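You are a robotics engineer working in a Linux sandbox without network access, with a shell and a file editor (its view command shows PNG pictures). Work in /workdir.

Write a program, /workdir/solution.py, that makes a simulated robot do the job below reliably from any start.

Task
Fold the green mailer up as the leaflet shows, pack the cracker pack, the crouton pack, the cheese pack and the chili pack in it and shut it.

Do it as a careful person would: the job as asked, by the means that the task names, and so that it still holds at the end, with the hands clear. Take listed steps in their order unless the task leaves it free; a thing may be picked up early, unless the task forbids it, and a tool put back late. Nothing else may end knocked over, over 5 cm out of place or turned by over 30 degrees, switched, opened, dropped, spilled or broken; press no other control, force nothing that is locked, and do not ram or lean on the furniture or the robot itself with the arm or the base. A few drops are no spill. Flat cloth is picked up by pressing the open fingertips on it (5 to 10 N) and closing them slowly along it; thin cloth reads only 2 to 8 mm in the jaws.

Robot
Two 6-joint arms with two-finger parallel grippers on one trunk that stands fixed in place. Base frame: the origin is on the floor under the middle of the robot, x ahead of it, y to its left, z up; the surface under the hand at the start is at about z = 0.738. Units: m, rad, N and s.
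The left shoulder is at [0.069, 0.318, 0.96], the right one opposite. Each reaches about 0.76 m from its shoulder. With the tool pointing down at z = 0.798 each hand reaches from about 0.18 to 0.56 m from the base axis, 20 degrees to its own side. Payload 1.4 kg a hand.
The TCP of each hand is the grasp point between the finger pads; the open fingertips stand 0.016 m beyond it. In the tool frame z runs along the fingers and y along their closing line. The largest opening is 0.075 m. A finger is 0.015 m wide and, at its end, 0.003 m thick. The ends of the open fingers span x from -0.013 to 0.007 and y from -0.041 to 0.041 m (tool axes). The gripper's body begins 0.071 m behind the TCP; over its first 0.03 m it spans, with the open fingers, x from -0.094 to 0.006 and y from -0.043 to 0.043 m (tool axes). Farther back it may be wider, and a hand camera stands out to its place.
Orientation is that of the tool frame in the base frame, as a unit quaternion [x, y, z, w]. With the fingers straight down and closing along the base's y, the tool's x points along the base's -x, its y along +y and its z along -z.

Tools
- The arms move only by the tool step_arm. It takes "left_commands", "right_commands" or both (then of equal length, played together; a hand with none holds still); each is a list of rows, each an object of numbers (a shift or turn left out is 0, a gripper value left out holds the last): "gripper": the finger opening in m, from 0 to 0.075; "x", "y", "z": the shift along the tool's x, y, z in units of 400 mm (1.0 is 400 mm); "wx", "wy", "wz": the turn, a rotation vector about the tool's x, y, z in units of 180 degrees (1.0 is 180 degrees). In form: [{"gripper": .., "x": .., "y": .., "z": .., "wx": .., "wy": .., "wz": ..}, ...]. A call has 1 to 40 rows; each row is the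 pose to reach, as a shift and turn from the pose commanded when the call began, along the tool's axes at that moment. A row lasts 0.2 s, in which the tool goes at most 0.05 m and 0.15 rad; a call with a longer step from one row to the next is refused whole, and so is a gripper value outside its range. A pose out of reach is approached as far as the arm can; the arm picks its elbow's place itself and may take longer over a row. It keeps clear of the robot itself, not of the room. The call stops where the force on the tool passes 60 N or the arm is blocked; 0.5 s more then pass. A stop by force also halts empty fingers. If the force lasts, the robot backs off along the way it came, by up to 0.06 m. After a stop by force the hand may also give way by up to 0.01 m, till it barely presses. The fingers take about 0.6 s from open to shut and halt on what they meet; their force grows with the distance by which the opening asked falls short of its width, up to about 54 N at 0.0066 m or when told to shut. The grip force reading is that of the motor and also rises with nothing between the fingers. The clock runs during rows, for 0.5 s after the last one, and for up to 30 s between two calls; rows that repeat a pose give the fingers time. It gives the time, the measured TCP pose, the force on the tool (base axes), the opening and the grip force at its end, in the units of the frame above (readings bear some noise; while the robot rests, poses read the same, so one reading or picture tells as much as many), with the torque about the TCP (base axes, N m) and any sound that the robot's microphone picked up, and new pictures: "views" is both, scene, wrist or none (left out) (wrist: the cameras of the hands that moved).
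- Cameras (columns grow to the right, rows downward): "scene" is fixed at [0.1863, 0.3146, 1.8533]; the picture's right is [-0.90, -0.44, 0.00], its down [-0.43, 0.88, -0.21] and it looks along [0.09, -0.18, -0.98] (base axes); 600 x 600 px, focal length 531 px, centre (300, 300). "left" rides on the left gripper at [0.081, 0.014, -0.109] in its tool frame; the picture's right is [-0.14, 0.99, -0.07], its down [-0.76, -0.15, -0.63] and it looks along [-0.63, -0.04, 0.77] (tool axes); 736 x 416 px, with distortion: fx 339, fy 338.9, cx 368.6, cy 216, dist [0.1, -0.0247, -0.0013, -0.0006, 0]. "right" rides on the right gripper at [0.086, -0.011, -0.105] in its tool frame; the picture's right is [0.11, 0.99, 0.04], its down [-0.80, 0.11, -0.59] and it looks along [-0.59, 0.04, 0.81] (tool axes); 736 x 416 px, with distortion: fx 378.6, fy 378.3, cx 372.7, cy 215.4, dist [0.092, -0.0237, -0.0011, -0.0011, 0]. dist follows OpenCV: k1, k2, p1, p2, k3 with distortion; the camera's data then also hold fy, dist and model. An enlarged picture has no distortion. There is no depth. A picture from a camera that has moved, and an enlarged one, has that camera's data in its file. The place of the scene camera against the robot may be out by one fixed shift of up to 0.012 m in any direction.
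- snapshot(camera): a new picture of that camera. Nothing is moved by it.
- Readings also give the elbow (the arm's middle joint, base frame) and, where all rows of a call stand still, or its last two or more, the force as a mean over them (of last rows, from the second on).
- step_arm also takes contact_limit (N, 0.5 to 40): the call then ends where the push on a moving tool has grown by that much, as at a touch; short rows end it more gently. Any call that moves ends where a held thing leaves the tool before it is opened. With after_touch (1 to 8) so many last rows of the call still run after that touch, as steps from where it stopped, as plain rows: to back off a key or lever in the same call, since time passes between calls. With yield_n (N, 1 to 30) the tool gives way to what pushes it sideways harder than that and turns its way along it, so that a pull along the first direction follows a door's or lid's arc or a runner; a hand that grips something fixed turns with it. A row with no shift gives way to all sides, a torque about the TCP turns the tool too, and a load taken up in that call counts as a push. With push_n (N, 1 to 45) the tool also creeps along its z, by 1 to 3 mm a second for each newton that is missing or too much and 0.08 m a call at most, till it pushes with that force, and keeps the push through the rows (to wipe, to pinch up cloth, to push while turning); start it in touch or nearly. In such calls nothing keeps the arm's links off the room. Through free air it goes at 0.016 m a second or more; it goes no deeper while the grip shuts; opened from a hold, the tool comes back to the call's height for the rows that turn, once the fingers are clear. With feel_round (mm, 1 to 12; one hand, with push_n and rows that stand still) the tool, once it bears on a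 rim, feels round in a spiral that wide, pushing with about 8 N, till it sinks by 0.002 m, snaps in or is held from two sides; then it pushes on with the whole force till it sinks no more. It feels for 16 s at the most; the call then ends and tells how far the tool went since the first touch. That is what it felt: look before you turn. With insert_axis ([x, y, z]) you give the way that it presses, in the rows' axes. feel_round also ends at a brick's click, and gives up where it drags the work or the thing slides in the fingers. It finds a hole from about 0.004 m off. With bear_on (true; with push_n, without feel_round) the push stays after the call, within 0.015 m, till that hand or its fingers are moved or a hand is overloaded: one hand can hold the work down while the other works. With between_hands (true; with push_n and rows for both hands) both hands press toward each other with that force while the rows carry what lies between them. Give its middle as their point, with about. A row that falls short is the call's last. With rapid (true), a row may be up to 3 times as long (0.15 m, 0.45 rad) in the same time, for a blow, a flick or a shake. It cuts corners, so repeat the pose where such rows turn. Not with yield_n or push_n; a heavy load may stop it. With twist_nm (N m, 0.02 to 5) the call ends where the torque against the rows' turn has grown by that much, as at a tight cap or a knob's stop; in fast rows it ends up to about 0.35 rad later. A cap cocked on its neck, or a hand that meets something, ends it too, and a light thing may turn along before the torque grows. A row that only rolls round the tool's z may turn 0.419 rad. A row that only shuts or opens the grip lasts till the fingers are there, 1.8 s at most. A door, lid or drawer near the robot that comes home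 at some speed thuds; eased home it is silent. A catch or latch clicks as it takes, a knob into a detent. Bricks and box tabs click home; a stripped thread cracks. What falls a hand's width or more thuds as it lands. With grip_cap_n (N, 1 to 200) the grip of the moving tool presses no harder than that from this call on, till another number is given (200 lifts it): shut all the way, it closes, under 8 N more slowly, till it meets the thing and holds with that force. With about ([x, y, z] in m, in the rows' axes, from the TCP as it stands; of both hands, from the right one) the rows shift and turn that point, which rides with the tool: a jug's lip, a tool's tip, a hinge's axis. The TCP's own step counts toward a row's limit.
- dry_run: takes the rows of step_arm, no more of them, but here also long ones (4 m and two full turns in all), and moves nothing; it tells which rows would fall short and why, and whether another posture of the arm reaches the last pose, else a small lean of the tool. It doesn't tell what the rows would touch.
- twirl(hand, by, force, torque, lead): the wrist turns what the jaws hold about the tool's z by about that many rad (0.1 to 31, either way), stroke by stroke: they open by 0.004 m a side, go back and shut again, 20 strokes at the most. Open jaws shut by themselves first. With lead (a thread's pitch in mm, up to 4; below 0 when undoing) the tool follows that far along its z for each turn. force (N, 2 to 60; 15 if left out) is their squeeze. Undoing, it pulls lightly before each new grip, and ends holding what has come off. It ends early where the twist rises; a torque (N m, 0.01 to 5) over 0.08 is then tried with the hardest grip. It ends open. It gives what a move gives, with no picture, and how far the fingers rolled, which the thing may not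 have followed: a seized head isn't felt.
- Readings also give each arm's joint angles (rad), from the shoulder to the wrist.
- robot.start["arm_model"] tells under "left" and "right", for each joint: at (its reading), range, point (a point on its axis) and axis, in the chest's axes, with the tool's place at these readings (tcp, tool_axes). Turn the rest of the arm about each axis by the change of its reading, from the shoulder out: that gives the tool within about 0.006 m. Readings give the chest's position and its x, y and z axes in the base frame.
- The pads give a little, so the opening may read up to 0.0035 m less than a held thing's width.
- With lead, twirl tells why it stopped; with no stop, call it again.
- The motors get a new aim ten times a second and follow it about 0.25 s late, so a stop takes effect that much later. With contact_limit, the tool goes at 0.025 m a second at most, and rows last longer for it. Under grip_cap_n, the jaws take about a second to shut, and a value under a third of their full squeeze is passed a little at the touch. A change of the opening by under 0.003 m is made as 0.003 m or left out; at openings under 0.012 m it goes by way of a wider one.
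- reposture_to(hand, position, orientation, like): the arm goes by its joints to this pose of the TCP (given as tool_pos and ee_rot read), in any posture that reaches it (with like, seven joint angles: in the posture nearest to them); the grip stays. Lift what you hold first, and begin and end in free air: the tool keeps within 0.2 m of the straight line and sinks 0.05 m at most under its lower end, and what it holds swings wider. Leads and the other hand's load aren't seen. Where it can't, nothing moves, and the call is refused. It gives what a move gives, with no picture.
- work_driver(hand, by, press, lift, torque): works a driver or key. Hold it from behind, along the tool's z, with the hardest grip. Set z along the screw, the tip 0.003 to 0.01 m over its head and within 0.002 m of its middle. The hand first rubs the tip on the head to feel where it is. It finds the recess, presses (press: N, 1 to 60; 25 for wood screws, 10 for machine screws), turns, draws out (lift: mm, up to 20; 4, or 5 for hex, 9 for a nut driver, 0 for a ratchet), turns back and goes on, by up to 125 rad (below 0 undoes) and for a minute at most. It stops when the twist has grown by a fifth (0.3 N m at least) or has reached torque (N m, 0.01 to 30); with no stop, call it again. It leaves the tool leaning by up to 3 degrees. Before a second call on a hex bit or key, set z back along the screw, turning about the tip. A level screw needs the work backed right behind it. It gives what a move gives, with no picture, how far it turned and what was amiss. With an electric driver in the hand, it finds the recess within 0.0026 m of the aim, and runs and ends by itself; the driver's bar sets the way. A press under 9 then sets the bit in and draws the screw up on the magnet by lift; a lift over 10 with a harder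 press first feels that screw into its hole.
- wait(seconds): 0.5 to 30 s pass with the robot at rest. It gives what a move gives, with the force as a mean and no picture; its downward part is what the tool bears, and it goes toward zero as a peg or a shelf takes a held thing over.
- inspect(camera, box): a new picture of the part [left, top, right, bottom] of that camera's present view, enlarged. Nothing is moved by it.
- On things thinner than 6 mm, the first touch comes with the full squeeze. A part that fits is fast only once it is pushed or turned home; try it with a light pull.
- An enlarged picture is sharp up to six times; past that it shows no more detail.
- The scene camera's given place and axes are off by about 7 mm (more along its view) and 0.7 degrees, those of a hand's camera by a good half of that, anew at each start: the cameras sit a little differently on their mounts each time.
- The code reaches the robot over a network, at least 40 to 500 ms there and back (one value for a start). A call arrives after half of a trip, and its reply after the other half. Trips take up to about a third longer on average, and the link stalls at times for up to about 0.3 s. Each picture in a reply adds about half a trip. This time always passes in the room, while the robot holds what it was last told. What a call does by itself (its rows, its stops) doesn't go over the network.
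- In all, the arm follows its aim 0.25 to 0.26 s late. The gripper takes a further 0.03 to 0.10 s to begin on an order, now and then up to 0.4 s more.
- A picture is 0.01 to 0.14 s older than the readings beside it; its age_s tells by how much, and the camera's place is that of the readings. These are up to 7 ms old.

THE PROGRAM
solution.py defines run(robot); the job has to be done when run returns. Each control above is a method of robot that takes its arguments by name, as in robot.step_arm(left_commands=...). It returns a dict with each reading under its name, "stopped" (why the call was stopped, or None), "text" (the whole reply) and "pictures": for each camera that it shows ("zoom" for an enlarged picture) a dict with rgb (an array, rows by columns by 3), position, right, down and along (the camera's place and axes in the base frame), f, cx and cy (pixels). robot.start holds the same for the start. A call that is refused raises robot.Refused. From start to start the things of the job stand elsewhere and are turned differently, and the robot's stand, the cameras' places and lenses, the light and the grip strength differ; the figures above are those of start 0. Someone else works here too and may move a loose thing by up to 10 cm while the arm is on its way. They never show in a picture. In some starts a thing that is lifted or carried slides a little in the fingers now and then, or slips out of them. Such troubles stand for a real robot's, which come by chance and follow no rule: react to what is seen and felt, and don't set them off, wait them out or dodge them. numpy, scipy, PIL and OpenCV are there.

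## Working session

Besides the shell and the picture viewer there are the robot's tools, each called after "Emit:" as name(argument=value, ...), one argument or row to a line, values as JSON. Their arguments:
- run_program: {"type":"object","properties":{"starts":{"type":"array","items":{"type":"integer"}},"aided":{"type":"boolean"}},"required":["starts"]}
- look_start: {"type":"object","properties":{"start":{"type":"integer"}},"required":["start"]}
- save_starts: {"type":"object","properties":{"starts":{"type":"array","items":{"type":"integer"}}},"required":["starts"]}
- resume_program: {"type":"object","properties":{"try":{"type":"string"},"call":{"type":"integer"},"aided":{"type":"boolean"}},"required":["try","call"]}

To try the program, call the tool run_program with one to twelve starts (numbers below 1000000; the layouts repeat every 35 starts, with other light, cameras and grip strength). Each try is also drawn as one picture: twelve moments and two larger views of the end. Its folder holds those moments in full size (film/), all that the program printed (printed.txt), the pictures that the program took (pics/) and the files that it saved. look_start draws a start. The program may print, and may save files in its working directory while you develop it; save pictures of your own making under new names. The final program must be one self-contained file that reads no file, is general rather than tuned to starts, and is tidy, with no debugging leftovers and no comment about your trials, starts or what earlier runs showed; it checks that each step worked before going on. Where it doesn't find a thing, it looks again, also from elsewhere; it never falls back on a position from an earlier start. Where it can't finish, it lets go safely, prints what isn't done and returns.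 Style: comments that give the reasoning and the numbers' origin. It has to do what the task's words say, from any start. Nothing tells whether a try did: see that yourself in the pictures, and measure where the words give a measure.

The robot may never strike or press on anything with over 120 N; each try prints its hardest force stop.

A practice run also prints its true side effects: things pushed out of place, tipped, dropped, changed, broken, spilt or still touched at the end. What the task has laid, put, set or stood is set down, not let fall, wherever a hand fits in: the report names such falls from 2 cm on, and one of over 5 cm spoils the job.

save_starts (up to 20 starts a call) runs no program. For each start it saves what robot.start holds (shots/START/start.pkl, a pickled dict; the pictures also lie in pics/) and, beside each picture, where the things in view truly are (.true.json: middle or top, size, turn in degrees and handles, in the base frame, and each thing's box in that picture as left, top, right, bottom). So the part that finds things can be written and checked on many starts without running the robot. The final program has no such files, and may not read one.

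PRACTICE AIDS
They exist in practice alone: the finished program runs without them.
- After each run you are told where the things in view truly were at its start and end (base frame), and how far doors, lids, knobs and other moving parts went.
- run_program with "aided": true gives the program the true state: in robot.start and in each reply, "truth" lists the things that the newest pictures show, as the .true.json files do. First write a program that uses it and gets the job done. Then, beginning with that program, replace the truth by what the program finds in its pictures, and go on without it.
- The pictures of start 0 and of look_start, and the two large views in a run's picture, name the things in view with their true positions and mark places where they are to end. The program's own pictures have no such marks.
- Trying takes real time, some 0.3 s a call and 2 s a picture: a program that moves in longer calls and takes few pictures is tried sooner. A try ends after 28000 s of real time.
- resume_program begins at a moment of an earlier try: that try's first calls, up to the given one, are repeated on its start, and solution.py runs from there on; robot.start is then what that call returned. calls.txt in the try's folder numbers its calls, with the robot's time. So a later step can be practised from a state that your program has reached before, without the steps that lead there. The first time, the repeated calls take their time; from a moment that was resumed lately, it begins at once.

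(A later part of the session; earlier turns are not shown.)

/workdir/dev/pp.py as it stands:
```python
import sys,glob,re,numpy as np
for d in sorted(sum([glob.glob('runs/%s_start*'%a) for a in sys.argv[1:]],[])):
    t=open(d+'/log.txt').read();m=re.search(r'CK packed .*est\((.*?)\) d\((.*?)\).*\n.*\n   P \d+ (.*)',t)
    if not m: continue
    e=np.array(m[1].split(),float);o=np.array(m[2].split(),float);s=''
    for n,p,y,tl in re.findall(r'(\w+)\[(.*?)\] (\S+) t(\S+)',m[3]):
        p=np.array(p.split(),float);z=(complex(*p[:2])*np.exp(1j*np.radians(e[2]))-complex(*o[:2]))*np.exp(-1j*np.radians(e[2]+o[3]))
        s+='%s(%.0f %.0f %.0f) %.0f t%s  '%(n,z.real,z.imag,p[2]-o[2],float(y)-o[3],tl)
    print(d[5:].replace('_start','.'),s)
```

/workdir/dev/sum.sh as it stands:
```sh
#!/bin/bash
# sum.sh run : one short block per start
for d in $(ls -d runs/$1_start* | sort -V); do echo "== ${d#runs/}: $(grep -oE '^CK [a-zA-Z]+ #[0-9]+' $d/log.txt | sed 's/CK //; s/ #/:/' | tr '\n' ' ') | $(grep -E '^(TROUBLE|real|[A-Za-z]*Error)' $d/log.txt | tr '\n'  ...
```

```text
truly, at the start (base frame, m): green mailer middle [0.392, 0.146, 0.733], turned -101.0 degrees; cracker pack middle [0.268, 0.344, 0.741], turned 18.0 degrees; green mailer inside top [0.396, 0.145, 0.735], turned -101.0 degrees; crouton pack middle [0.406, -0.169, 0.741], turned 173.0 degrees; cheese pack middle [0.579, 0.403, 0.74], turned -174.0 degrees; chili pack middle [0.298, -0.19, 0.74], turned 80.0 degrees; green mailer right front ear middle [0.275, 0.037, 0.733], turned to -0.0 degrees (shut 90.0, open 0.0); green mailer right wall top middle [0.36, -0.021, 0.733], turned to 0.0 degrees (shut 90.0, open 0.0); green mailer right inner wall middle [0.354, -0.055, 0.733], turned to 0.0 degrees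 (shut 90.0, open 0.0); green mailer right outer wall middle [0.367, 0.013, 0.733], turned to 0.0 degrees (shut 90.0, open 0.0); green mailer left front ear middle [0.324, 0.29, 0.733], turned to -0.0 degrees (shut 90.0, open 0.0); green mailer front wall middle [0.299, 0.164, 0.733], turned to 0.0 degrees (shut 90.0, open 0.0); green mailer right back ear middle [0.46, 0.001, 0.733], turned to 0.0 degrees (shut 90.0, open 0.0); green mailer left outer wall middle [0.418, 0.278, 0.733], turned to 0.0 degrees (shut 90.0, open 0.0); green mailer left wall top middle [0.425, 0.312, 0.733], turned to 0.0 degrees (shut 90.0, open 0.0); green mailer left inner wall middle [0.431, 0.346, 0.733], turned to 0.0 degrees (shut 90.0, open 0.0)
truly, at the end (base frame, m): green mailer middle [0.456, -0.001, 0.733], turned -92.0 degrees; green mailer right wall top middle [0.453, -0.101, 0.796], turned to 90.6 degrees (shut 90.0, open 0.0); green mailer left wall top middle [0.459, 0.1, 0.796], turned to 91.0 degrees (shut 90.0, open 0.0); green mailer right lid wing middle [0.453, -0.093, 0.77], turned to 89.0 degrees (shut 90.0, open 0.0); green mailer right outer wall middle [0.453, -0.104, 0.765], turned to 89.6 degrees (shut 90.0, open 0.0); green mailer left lid wing middle [0.458, 0.092, 0.77], turned to 89.0 degrees (shut 90.0, open 0.0); green mailer right inner wall middle [0.453, -0.097, 0.765], turned to 88.7 degrees (shut 90.0, open 0.0); green mailer left outer wall middle [0.459, 0.103, 0.765], turned to 89.6 degrees (shut 90.0, open 0.0); green mailer left inner wall middle [0.458, 0.096, 0.765], turned to 88.3 degrees (shut 90.0, open 0.0); green mailer front wall middle [0.391, 0.001, 0.764], turned to 89.3 degrees (shut 90.0, open 0.0); green mailer tuck flap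 middle [0.394, 0.001, 0.763], turned to 88.6 degrees (shut 90.0, open 0.0); green mailer lid middle [0.456, -0.001, 0.794], turned to 91.0 degrees (shut 90.0, open 0.0); green mailer back wall middle [0.519, -0.002, 0.765], turned to 91.1 degrees (shut 90.0, open 0.0)
truly, parts that move: green mailer right front ear turns from 90 (shut) to 0 (open) degrees: -0 at the start, -1.7 to 161.1 on the way, 89.6 at the end; green mailer right wall top turns from 90 (shut) to 0 (open) degrees: 0 at the start, 0 to 98.9 on the way, 90.6 at the end; green mailer right inner wall turns from 90 (shut) to 0 (open) degrees: 0 at the start, 0 to 110.5 on the way, 88.7 at the end; green mailer right outer wall turns from 90 (shut) to 0 (open) degrees: 0 at the start, 0 to 90.4 on the way, 89.6 at the end; green mailer left front ear turns from 90 (shut) to 0 (open) degrees: -0 at the start, -1.7 to 158.4 on the way, 89.6 at the end; green mailer front wall turns from 90 (shut) to 0 (open) degrees: 0 at the start, 0 to 135.2 on the way, 89.3 at the end; green mailer right back ear turns from 90 (shut) to 0 (open) degrees: 0 at the start, 0 to 154.1 on the way, 89.6 at the end; green mailer left outer wall turns from 90 (shut) to 0 (open) degrees: 0 at the start, 0 to 90.4 on the way, 89.6 at the end

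start 150: the program ran to its end; ended at 1492 s after 806 calls; force stops 0; side effects: none; picture: runs/108_start150/film.png
truly, at the start (base frame, m): green mailer middle [0.348, -0.015, 0.739], turned -67.0 degrees; cracker pack middle [0.349, 0.312, 0.746], turned -150.0 degrees; green mailer inside top [0.352, -0.013, 0.74], turned -67.0 degrees; crouton pack middle [0.571, -0.16, 0.746], turned 153.0 degrees; cheese pack middle [0.519, 0.344, 0.746], turned 127.0 degrees; chili pack middle [0.295, -0.275, 0.745], turned -155.0 degrees; green mailer left back ear middle [0.385, 0.141, 0.739], turned to 0.0 degrees (shut 90.0, open 0.0); green mailer right front ear middle [0.311, -0.17, 0.739], turned to -0.0 degrees (shut 90.0, open 0.0); green mailer front wall middle [0.26, -0.052, 0.739], turned to 0.0 degrees (shut 90.0, open 0.0); green mailer left outer wall middle [0.295, 0.11, 0.739], turned to 0.0 degrees (shut 90.0, open 0.0); green mailer left wall top middle [0.282, 0.142, 0.739], turned to 0.0 degrees (shut 90.0, open 0.0); green mailer right outer wall middle [0.401, -0.139, 0.739], turned to 0.0 degrees (shut 90.0, open 0.0); green mailer left inner wall middle [0.269, 0.174, 0.739], turned to 0.0 degrees (shut 90.0, open 0.0); green mailer right wall top middle [0.414, -0.171, 0.739], turned to 0.0 degrees (shut 90.0, open 0.0); green mailer left lid wing middle [0.479, 0.166, 0.739], turned to 0.0 degrees (shut 90.0, open 0.0); green mailer right inner wall middle [0.427, -0.203, 0.739], turned to 0.0 degrees (shut 90.0, open 0.0)
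truly, at the end (base frame, m): green mailer middle [0.456, -0.009, 0.739], turned -94.0 degrees; green mailer right wall top middle [0.449, -0.109, 0.802], turned to 91.0 degrees (shut 90.0, open 0.0); green mailer left wall top middle [0.463, 0.091, 0.802], turned to 91.0 degrees (shut 90.0, open 0.0); green mailer right lid wing middle [0.449, -0.101, 0.776], turned to 89.0 degrees (shut 90.0, open 0.0); green mailer right outer wall middle [0.449, -0.112, 0.771], turned to 89.6 degrees (shut 90.0, open 0.0); green mailer right inner wall middle [0.449, -0.105, 0.771], turned to 88.4 degrees (shut 90.0, open 0.0); green mailer left lid wing middle [0.462, 0.083, 0.776], turned to 89.0 degrees (shut 90.0, open 0.0); green mailer left outer wall middle [0.463, 0.094, 0.771], turned to 89.6 degrees (shut 90.0, open 0.0); green mailer left inner wall middle [0.463, 0.087, 0.771], turned to 88.4 degrees (shut 90.0, open 0.0); green mailer front wall middle [0.392, -0.005, 0.77], turned to 89.2 degrees (shut 90.0, open 0.0); green mailer tuck flap middle [0.395, -0.005, 0.769], turned to 88.7 degrees (shut 90.0, open 0.0); green mailer lid middle [0.456, -0.009, 0.8], turned to 90.9 degrees (shut 90.0, open 0.0); green mailer back wall middle [0.519, -0.014, 0.771], turned to 91.2 degrees (shut 90.0, open 0.0)
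truly, parts that move: green mailer left back ear turns from 90 (shut) to 0 (open) degrees: 0 at the start, 0 to 154.7 on the way, 89.6 at the end; green mailer right front ear turns from 90 (shut) to 0 (open) degrees: -0 at the start, -1.3 to 161.3 on the way, 89.6 at the end; green mailer front wall turns from 90 (shut) to 0 (open) degrees: 0 at the start, 0 to 134.9 on the way, 89.2 at the end; green mailer left outer wall turns from 90 (shut) to 0 (open) degrees: 0 at the start, 0 to 90.5 on the way, 89.6 at the end; green mailer left wall top turns from 90 (shut) to 0 (open) degrees: 0 at the start, 0 to 97.9 on the way, 91 at the end; green mailer right outer wall turns from 90 (shut) to 0 (open) degrees: 0 at the start, 0 to 90.4 on the way, 89.6 at the end; green mailer left inner wall turns from 90 (shut) to 0 (open) degrees: 0 at the start, 0 to 112 on the way, 88.4 at the end; green mailer right wall top turns from 90 (shut) to 0 (open) degrees: 0 at the start, 0 to 98.8 on the way, 91 at the end

start 151: the program ran to its end; ended at 1669 s after 797 calls; force stops 0; side effects: none; picture: runs/108_start151/film.png
truly, at the start (base frame, m): green mailer middle [0.366, 0.016, 0.745], turned -122.0 degrees; cracker pack middle [0.679, 0.123, 0.752], turned 146.0 degrees; green mailer inside top [0.369, 0.014, 0.747], turned -122.0 degrees; crouton pack middle [0.444, -0.319, 0.752], turned -148.0 degrees; cheese pack middle [0.315, -0.267, 0.753], turned 27.0 degrees; chili pack middle [0.549, 0.426, 0.752], turned 119.0 degrees; green mailer right outer wall middle [0.295, -0.099, 0.745], turned to 0.0 degrees (shut 90.0, open 0.0); green mailer right wall top middle [0.277, -0.129, 0.745], turned to 0.0 degrees (shut 90.0, open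 0.0); green mailer right back ear middle [0.379, -0.143, 0.745], turned to 0.0 degrees (shut 90.0, open 0.0); green mailer right inner wall middle [0.259, -0.158, 0.745], turned to 0.0 degrees (shut 90.0, open 0.0); green mailer right front ear middle [0.218, -0.044, 0.745], turned to -0.0 degrees (shut 90.0, open 0.0); green mailer back wall middle [0.448, -0.034, 0.745], turned to -0.0 degrees (shut 90.0, open 0.0); green mailer left front ear middle [0.353, 0.175, 0.745], turned to -0.0 degrees (shut 90.0, open 0.0); green mailer front wall middle [0.285, 0.066, 0.745], turned to 0.0 degrees (shut 90.0, open 0.0); green mailer right lid wing middle [0.468, -0.182, 0.745], turned to 0.0 degrees (shut 90.0, open 0.0); green mailer left outer wall middle [0.437, 0.131, 0.745], turned to 0.0 degrees (shut 90.0, open 0.0)
truly, at the end (base frame, m): green mailer middle [0.458, -0.008, 0.745], turned -95.0 degrees; green mailer right wall top middle [0.449, -0.108, 0.808], turned to 91.4 degrees (shut 90.0, open 0.0); green mailer left wall top middle [0.466, 0.092, 0.808], turned to 90.4 degrees (shut 90.0, open 0.0); green mailer right lid wing middle [0.45, -0.1, 0.782], turned to 89.0 degrees (shut 90.0, open 0.0); green mailer right outer wall middle [0.449, -0.111, 0.777], turned to 89.6 degrees (shut 90.0, open 0.0); green mailer right inner wall middle [0.45, -0.104, 0.777], turned to 88.0 degrees (shut 90.0, open 0.0); green mailer left lid wing middle [0.466, 0.084, 0.782], turned to 89.0 degrees (shut 90.0, open 0.0); green mailer left outer wall middle [0.467, 0.095, 0.777], turned to 89.6 degrees (shut 90.0, open 0.0); green mailer left inner wall middle [0.466, 0.088, 0.777], turned to 89.0 degrees (shut 90.0, open 0.0); green mailer front wall middle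 [0.394, -0.002, 0.776], turned to 89.2 degrees (shut 90.0, open 0.0); green mailer tuck flap middle [0.397, -0.003, 0.775], turned to 88.6 degrees (shut 90.0, open 0.0); green mailer lid middle [0.458, -0.008, 0.806], turned to 91.0 degrees (shut 90.0, open 0.0); green mailer back wall middle [0.521, -0.013, 0.777], turned to 91.1 degrees (shut 90.0, open 0.0)
truly, parts that move: green mailer right outer wall turns from 90 (shut) to 0 (open) degrees: 0 at the start, 0 to 90.4 on the way, 89.6 at the end; green mailer right wall top turns from 90 (shut) to 0 (open) degrees: 0 at the start, 0 to 98.9 on the way, 91.4 at the end; green mailer right back ear turns from 90 (shut) to 0 (open) degrees: 0 at the start, 0 to 156.2 on the way, 89.6 at the end; green mailer right inner wall turns from 90 (shut) to 0 (open) degrees: 0 at the start, 0 to 108.5 on the way, 88 at the end; green mailer right front ear turns from 90 (shut) to 0 (open) degrees: -0 at the start, -1 to 162.6 on the way, 89.6 at the end; green mailer back wall turns from 90 (shut) to 0 (open) degrees: -0 at the start, -0.3 to 91.3 on the way, 91.1 at the end; green mailer left front ear turns from 90 (shut) to 0 (open) degrees: -0 at the start, -1 to 162.7 on the way, 89.6 at the end; green mailer front wall turns from 90 (shut) to 0 (open) degrees: 0 at the start, 0 to 134.7 on the way, 89.2 at the end

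start 152: the program ran to its end; ended at 1449 s after 815 calls; force stops 0; side effects: none; picture: runs/108_start152/film.png
truly, at the start (base frame, m): green mailer middle [0.404, 0.084, 0.74], turned -120.0 degrees; cracker pack middle [0.663, 0.166, 0.748], turned 172.0 degrees; green mailer inside top [0.407, 0.082, 0.742], turned -120.0 degrees; crouton pack middle [0.521, 0.398, 0.748], turned -82.0 degrees; cheese pack middle [0.423, -0.224, 0.748], turned 139.0 degrees; chili pack middle [0.326, -0.251, 0.747], turned 127.0 degrees; green mailer front wall middle [0.321, 0.132, 0.74], turned to 0.0 degrees (shut 90.0, open 0.0); green mailer left front ear middle [0.386, 0.243, 0.74], turned to -0.0 degrees (shut 90.0, open 0.0); green mailer left outer wall middle [0.471, 0.201, 0.74], turned to 0.0 degrees (shut 90.0, open 0.0); green mailer left wall top middle [0.488, 0.232, 0.74], turned to 0.0 degrees (shut 90.0, open 0.0); green mailer right wall top middle [0.319, -0.063, 0.74], turned to 0.0 degrees (shut 90.0, open 0.0); green mailer right inner wall middle [0.302, -0.093, 0.74], turned to 0.0 degrees (shut 90.0, open 0.0); green mailer right front ear middle [0.258, 0.019, 0.74], turned to -0.0 degrees (shut 90.0, open 0.0); green mailer right outer wall middle [0.336, -0.033, 0.74], turned to 0.0 degrees (shut 90.0, open 0.0); green mailer left inner wall middle [0.505, 0.261, 0.74], turned to 0.0 degrees (shut 90.0, open 0.0); green mailer back wall middle [0.487, 0.037, 0.74], turned to -0.0 degrees (shut 90.0, open 0.0)
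truly, at the end (base frame, m): green mailer middle [0.444, -0.014, 0.74], turned -93.0 degrees; green mailer right wall top middle [0.439, -0.115, 0.803], turned to 92.9 degrees (shut 90.0, open 0.0); green mailer left wall top middle [0.449, 0.086, 0.803], turned to 90.4 degrees (shut 90.0, open 0.0); green mailer right lid wing middle [0.439, -0.107, 0.778], turned to 89.0 degrees (shut 90.0, open 0.0); green mailer right outer wall middle [0.438, -0.118, 0.772], turned to 89.6 degrees (shut 90.0, open 0.0); green mailer right inner wall middle [0.439, -0.111, 0.772], turned to 86.4 degrees (shut 90.0, open 0.0); green mailer left lid wing middle [0.449, 0.078, 0.778], turned to 89.0 degrees (shut 90.0, open 0.0); green mailer left outer wall middle [0.449, 0.089, 0.772], turned to 89.6 degrees (shut 90.0, open 0.0); green mailer front wall middle [0.38, -0.011, 0.772], turned to 89.3 degrees (shut 90.0, open 0.0); green mailer left inner wall middle [0.449, 0.082, 0.772], turned to 89.0 degrees (shut 90.0, open 0.0); green mailer tuck flap middle [0.383, -0.011, 0.771], turned to 88.5 degrees (shut 90.0, open 0.0); green mailer lid middle [0.444, -0.014, 0.801], turned to 91.1 degrees (shut 90.0, open 0.0); green mailer back wall middle [0.507, -0.018, 0.772], turned to 91.0 degrees (shut 90.0, open 0.0)
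truly, parts that move: green mailer front wall turns from 90 (shut) to 0 (open) degrees: 0 at the start, 0 to 134.4 on the way, 89.3 at the end; green mailer left front ear turns from 90 (shut) to 0 (open) degrees: -0 at the start, -0.5 to 163.5 on the way, 89.6 at the end; green mailer left outer wall turns from 90 (shut) to 0 (open) degrees: 0 at the start, 0 to 90.4 on the way, 89.6 at the end; green mailer left wall top turns from 90 (shut) to 0 (open) degrees: 0 at the start, 0 to 98.8 on the way, 90.4 at the end; green mailer right wall top turns from 90 (shut) to 0 (open) degrees: 0 at the start, 0 to 98.9 on the way, 92.9 at the end; green mailer right inner wall turns from 90 (shut) to 0 (open) degrees: 0 at the start, 0 to 109.8 on the way, 86.4 at the end; green mailer right front ear turns from 90 (shut) to 0 (open) degrees: -0 at the start, -0.5 to 162.6 on the way, 89.6 at the end; green mailer right outer wall turns from 90 (shut) to 0 (open) degrees: 0 at the start, 0 to 90.4 on the way, 89.6 at the end

start 153: the program ran to its end; ended at 1613 s after 882 calls; force stops 0; side effects: none; picture: runs/108_start153/film.png
truly, at the start (base frame, m): green mailer middle [0.461, 0.229, 0.748], turned -83.0 degrees; cracker pack middle [0.492, 0.532, 0.757], turned -97.0 degrees; green mailer inside top [0.465, 0.23, 0.75], turned -83.0 degrees; crouton pack middle [0.641, 0.445, 0.757], turned -77.0 degrees; cheese pack middle [0.466, -0.107, 0.756], turned -176.0 degrees; chili pack middle [0.653, -0.073, 0.755], turned 27.0 degrees; green mailer left front ear middle [0.352, 0.346, 0.748], turned to -0.0 degrees (shut 90.0, open 0.0); green mailer left outer wall middle [0.445, 0.363, 0.748], turned to 0.0 degrees (shut 90.0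, open 0.0); green mailer left wall top middle [0.441, 0.398, 0.748], turned to 0.0 degrees (shut 90.0, open 0.0); green mailer left inner wall middle [0.437, 0.432, 0.748], turned to 0.0 degrees (shut 90.0, open 0.0); green mailer front wall middle [0.366, 0.218, 0.748], turned to 0.0 degrees (shut 90.0, open 0.0); green mailer left back ear middle [0.539, 0.368, 0.748], turned to 0.0 degrees (shut 90.0, open 0.0); green mailer back wall middle [0.556, 0.24, 0.748], turned to -0.0 degrees (shut 90.0, open 0.0); green mailer right front ear middle [0.382, 0.09, 0.748], turned to -0.0 degrees (shut 90.0, open 0.0); green mailer right outer wall middle [0.477, 0.095, 0.748], turned to 0.0 degrees (shut 90.0, open 0.0); green mailer left lid wing middle [0.636, 0.366, 0.748], turned to 0.0 degrees (shut 90.0, open 0.0)
truly, at the end (base frame, m): green mailer middle [0.45, -0.01, 0.748], turned -96.0 degrees; green mailer right wall top middle [0.44, -0.11, 0.811], turned to 90.5 degrees (shut 90.0, open 0.0); green mailer right lid wing middle [0.441, -0.102, 0.786], turned to 89.0 degrees (shut 90.0, open 0.0); green mailer right outer wall middle [0.44, -0.113, 0.78], turned to 89.6 degrees (shut 90.0, open 0.0); green mailer left wall top middle [0.46, 0.089, 0.811], turned to 90.7 degrees (shut 90.0, open 0.0); green mailer right inner wall middle [0.44, -0.106, 0.78], turned to 88.9 degrees (shut 90.0, open 0.0); green mailer left lid wing middle [0.459, 0.082, 0.786], turned to 89.0 degrees (shut 90.0, open 0.0); green mailer left outer wall middle [0.46, 0.093, 0.78], turned to 89.6 degrees (shut 90.0, open 0.0); green mailer front wall middle [0.386, -0.004, 0.78], turned to 89.3 degrees (shut 90.0, open 0.0); green mailer left inner wall middle [0.46, 0.086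, 0.78], turned to 88.6 degrees (shut 90.0, open 0.0); green mailer tuck flap middle [0.389, -0.004, 0.779], turned to 88.3 degrees (shut 90.0, open 0.0); green mailer lid middle [0.451, -0.01, 0.809], turned to 91.3 degrees (shut 90.0, open 0.0); green mailer back wall middle [0.513, -0.017, 0.78], turned to 90.8 degrees (shut 90.0, open 0.0)
truly, parts that move: green mailer left front ear turns from 90 (shut) to 0 (open) degrees: -0 at the start, -3.5 to 162.2 on the way, 89.6 at the end; green mailer left outer wall turns from 90 (shut) to 0 (open) degrees: 0 at the start, 0 to 90.4 on the way, 89.6 at the end; green mailer left wall top turns from 90 (shut) to 0 (open) degrees: 0 at the start, 0 to 99.1 on the way, 90.7 at the end; green mailer left inner wall turns from 90 (shut) to 0 (open) degrees: 0 at the start, 0 to 108.5 on the way, 88.6 at the end; green mailer front wall turns from 90 (shut) to 0 (open) degrees: 0 at the start, 0 to 136.3 on the way, 89.3 at the end; green mailer left back ear turns from 90 (shut) to 0 (open) degrees: 0 at the start, 0 to 156.5 on the way, 89.6 at the end; green mailer back wall turns from 90 (shut) to 0 (open) degrees: -0 at the start, -0.2 to 91.3 on the way, 90.8 at the end; green mailer right front ear turns from 90 (shut) to 0 (open) degrees: -0 at the start, -3.5 to 163.2 on the way, 89.6 at the end

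start 157: the program ran to its end; ended at 1630 s after 944 calls; force stops 0; side effects: none; picture: runs/108_start157/film.png
truly, at the start (base frame, m): green mailer middle [0.529, 0.104, 0.742], turned 45.0 degrees; cracker pack middle [0.594, -0.132, 0.749], turned -91.0 degrees; green mailer inside top [0.526, 0.107, 0.744], turned 45.0 degrees; crouton pack middle [0.719, 0.445, 0.749], turned 31.0 degrees; cheese pack middle [0.433, -0.239, 0.749], turned -99.0 degrees; chili pack middle [0.591, 0.412, 0.749], turned 70.0 degrees; green mailer left lid wing middle [0.312, 0.156, 0.742], turned to 0.0 degrees (shut 90.0, open 0.0); green mailer lid middle [0.394, 0.237, 0.742], turned to -0.0 degrees (shut 90.0, open 0.0); green mailer tuck flap middle [0.33, 0.301, 0.742], turned to -0.0 degrees (shut 90.0, open 0.0); green mailer left inner wall middle [0.385, -0.041, 0.742], turned to 0.0 degrees (shut 90.0, open 0.0); green mailer left back ear middle [0.371, 0.079, 0.742], turned to 0.0 degrees (shut 90.0, open 0.0); green mailer back wall middle [0.461, 0.171, 0.742], turned to -0.0 degrees (shut 90.0, open 0.0); green mailer left wall top middle [0.409, -0.017, 0.742], turned to 0.0 degrees (shut 90.0, open 0.0); green mailer left outer wall middle [0.434, 0.008, 0.742], turned to 0.0 degrees (shut 90.0, open 0.0); green mailer right lid wing middle [0.475, 0.32, 0.742], turned to 0.0 degrees (shut 90.0, open 0.0); green mailer right back ear middle [0.552, 0.262, 0.742], turned to 0.0 degrees (shut 90.0, open 0.0)
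truly, at the end (base frame, m): green mailer middle [0.457, -0.01, 0.742], turned -94.0 degrees; green mailer right wall top middle [0.449, -0.11, 0.805], turned to 93.8 degrees (shut 90.0, open 0.0); green mailer left wall top middle [0.464, 0.09, 0.805], turned to 90.8 degrees (shut 90.0, open 0.0); green mailer right lid wing middle [0.45, -0.102, 0.779], turned to 89.0 degrees (shut 90.0, open 0.0); green mailer right outer wall middle [0.449, -0.113, 0.774], turned to 89.6 degrees (shut 90.0, open 0.0); green mailer right inner wall middle [0.449, -0.106, 0.774], turned to 85.5 degrees (shut 90.0, open 0.0); green mailer left lid wing middle [0.464, 0.082, 0.779], turned to 89.0 degrees (shut 90.0, open 0.0); green mailer left outer wall middle [0.464, 0.093, 0.774], turned to 89.6 degrees (shut 90.0, open 0.0); green mailer left inner wall middle [0.464, 0.086, 0.774], turned to 88.6 degrees (shut 90.0, open 0.0); green mailer front wall middle [0.392, -0.005, 0.773], turned to 89.3 degrees (shut 90.0, open 0.0); green mailer tuck flap middle [0.395, -0.005, 0.772], turned to 88.4 degrees (shut 90.0, open 0.0); green mailer lid middle [0.457, -0.01, 0.803], turned to 91.2 degrees (shut 90.0, open 0.0); green mailer back wall middle [0.52, -0.015, 0.774], turned to 90.9 degrees (shut 90.0, open 0.0)
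truly, parts that move: green mailer left lid wing turns from 90 (shut) to 0 (open) degrees: 0 at the start, 0 to 96.5 on the way, 89 at the end; green mailer lid turns from 90 (shut) to 0 (open) degrees: -0 at the start, -3.1 to 91.2 on the way, 91.2 at the end; green mailer tuck flap turns from 90 (shut) to 0 (open) degrees: -0 at the start, -7.3 to 112.8 on the way, 88.4 at the end; green mailer left inner wall turns from 90 (shut) to 0 (open) degrees: 0 at the start, 0 to 109.7 on the way, 88.6 at the end; green mailer left back ear turns from 90 (shut) to 0 (open) degrees: 0 at the start, 0 to 159 on the way, 89.6 at the end; green mailer back wall turns from 90 (shut) to 0 (open) degrees: -0 at the start, -0.9 to 91.3 on the way, 90.9 at the end; green mailer left wall top turns from 90 (shut) to 0 (open) degrees: 0 at the start, -0.1 to 98.7 on the way, 90.8 at the end; green mailer left outer wall turns from 90 (shut) to 0 (open) degrees: 0 at the start, 0 to 90.4 on the way, 89.6 at the end
```

```bash
cd /workdir && rm -rf tmp/src_108 && cp -r src tmp/src_108 && bash dev/sum.sh 108 | sed 's/| real.*//' | cut -c1-220; python3 dev/pp.py 108 | cut -c1-200 | tail -40
```

```text
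== 108_start140: survey:65 laid:206 beL:238 beR:268 fw:319 feL:342 feR:366 lsL:388 lsR:412 lw:472 tray:493 packed:718 shut:818  
 LIMIT 140 left 0  go;
== 108_start143: survey:65 laid:183 beL:216 beR:257 fw:300 feL:324 feR:346 lsL:385 lsR:408 lw:469 tray:489 packed:698 shut:803  

== 108_start144: survey:65 laid:270 beL:307 beR:339 fw:381 feL:404 feR:431 lsL:458 lsR:486 lw:550 tray:571 packed:777 shut:890  
 LIMIT 557 right 1  braced;
== 108_start145: survey:67 laid:288 beL:319 beR:351 fw:394 feL:418 feR:441 lsL:464 lsR:488 lw:551 tray:571 packed:797 shut:903  

== 108_start147: survey:65 laid:201 beL:231 beR:261 fw:304 feL:328 feR:352 lsL:375 lsR:402 lw:474 tray:495 packed:718 shut:822  
 LIMIT 170 right 2  go;
== 108_start148: survey:65 laid:212 beL:245 beR:278 fw:323 feL:346 feR:368 lsL:393 lsR:420 lw:486 tray:508 packed:721 shut:826  
 LIMIT 108 left 2  go;
== 108_start149: survey:65 laid:264 beL:297 beR:355 fw:398 feL:423 feR:446 lsL:471 lsR:495 lw:558 tray:580 packed:800 shut:907  
 LIMIT 233 left 2  go; LIMIT 817 left 1  go;
== 108_start150: survey:65 laid:236 beL:269 beR:303 fw:344 feL:366 feR:390 lsL:414 lsR:437 lw:498 tray:520 packed:701 shut:806  
 LIMIT 185 left 2  go;
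== 108_start151: survey:65 laid:185 beL:216 beR:258 fw:299 feL:324 feR:346 lsL:370 lsR:422 lw:485 tray:505 packed:696 shut:797  
 385 (left hand): the held thing left the tool; the commanded pose is ;
== 108_start152: survey:65 laid:231 beL:262 beR:294 fw:337 feL:361 feR:385 lsL:407 lsR:430 lw:499 tray:521 packed:715 shut:815  
 LIMIT 191 right 2  go;
== 108_start153: survey:65 laid:261 beL:292 beR:336 fw:389 feL:411 feR:434 lsL:471 lsR:495 lw:562 tray:582 packed:775 shut:882  
 LIMIT 136 left 2  go; LIMIT 224 left 0  go;
== 108_start157: survey:65 laid:285 beL:328 beR:370 fw:410 feL:433 feR:456 lsL:491 lsR:516 lw:585 tray:606 packed:841 shut:944  
 LIMIT 173 left 2  go; LIMIT 216 right 0  go;
108.140 che(-34 -23 11) -1 t0  chi(34 -21 11) 1 t0  cra(-41 34 12) 1 t0  cro(40 35 12) -1 t0  
108.143 che(-39 -25 12) -0 t0  chi(34 -22 11) -0 t0  cra(-37 33 13) -0 t0  cro(40 33 13) -0 t0  
108.144 che(-37 -24 12) 2 t0  chi(36 -20 11) 1 t0  cra(-45 32 12) 1 t0  cro(39 35 12) 0 t0  
108.145 che(34 -18 11) 1 t0  chi(-39 -19 10) -1 t0  cra(-39 33 12) -0 t0  cro(41 32 12) -1 t0  
108.147 che(-36 -23 12) -0 t0  chi(35 -22 10) 1 t0  cra(-41 34 12) 1 t0  cro(40 34 12) -1 t0  
108.148 che(-33 -21 12) -1 t0  chi(34 -21 12) 2 t0  cra(38 35 12) 1 t0  cro(-39 33 12) 1 t0  
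108.149 che(-36 -22 11) -1 t0  chi(38 -23 11) 1 t0  cra(-43 33 12) 0 t0  cro(41 35 12) 2 t0  
108.150 che(-38 -25 12) -2 t0  chi(34 -21 11) -0 t0  cra(-45 33 12) 1 t0  cro(46 34 12) -1 t0  
108.151 che(34 -25 12) 1 t0  chi(-53 -23 11) -1 t0  cra(-43 30 11) 1 t0  cro(44 33 11) -1 t0  
108.152 che(35 -20 12) 1 t0  chi(-39 -19 11) -0 t0  cra(42 28 12) -0 t0  cro(-44 31 12) 1 t0  
108.153 che(35 -26 12) 1 t0  chi(-39 -25 11) -1 t0  cra(40 31 13) 0 t0  cro(-42 30 13) 1 t0  
108.157 che(34 -24 11) 1 t0  chi(-35 -23 11) -0 t0  cra(44 34 11) -0 t0  cro(-44 32 11) 1 t0  
```

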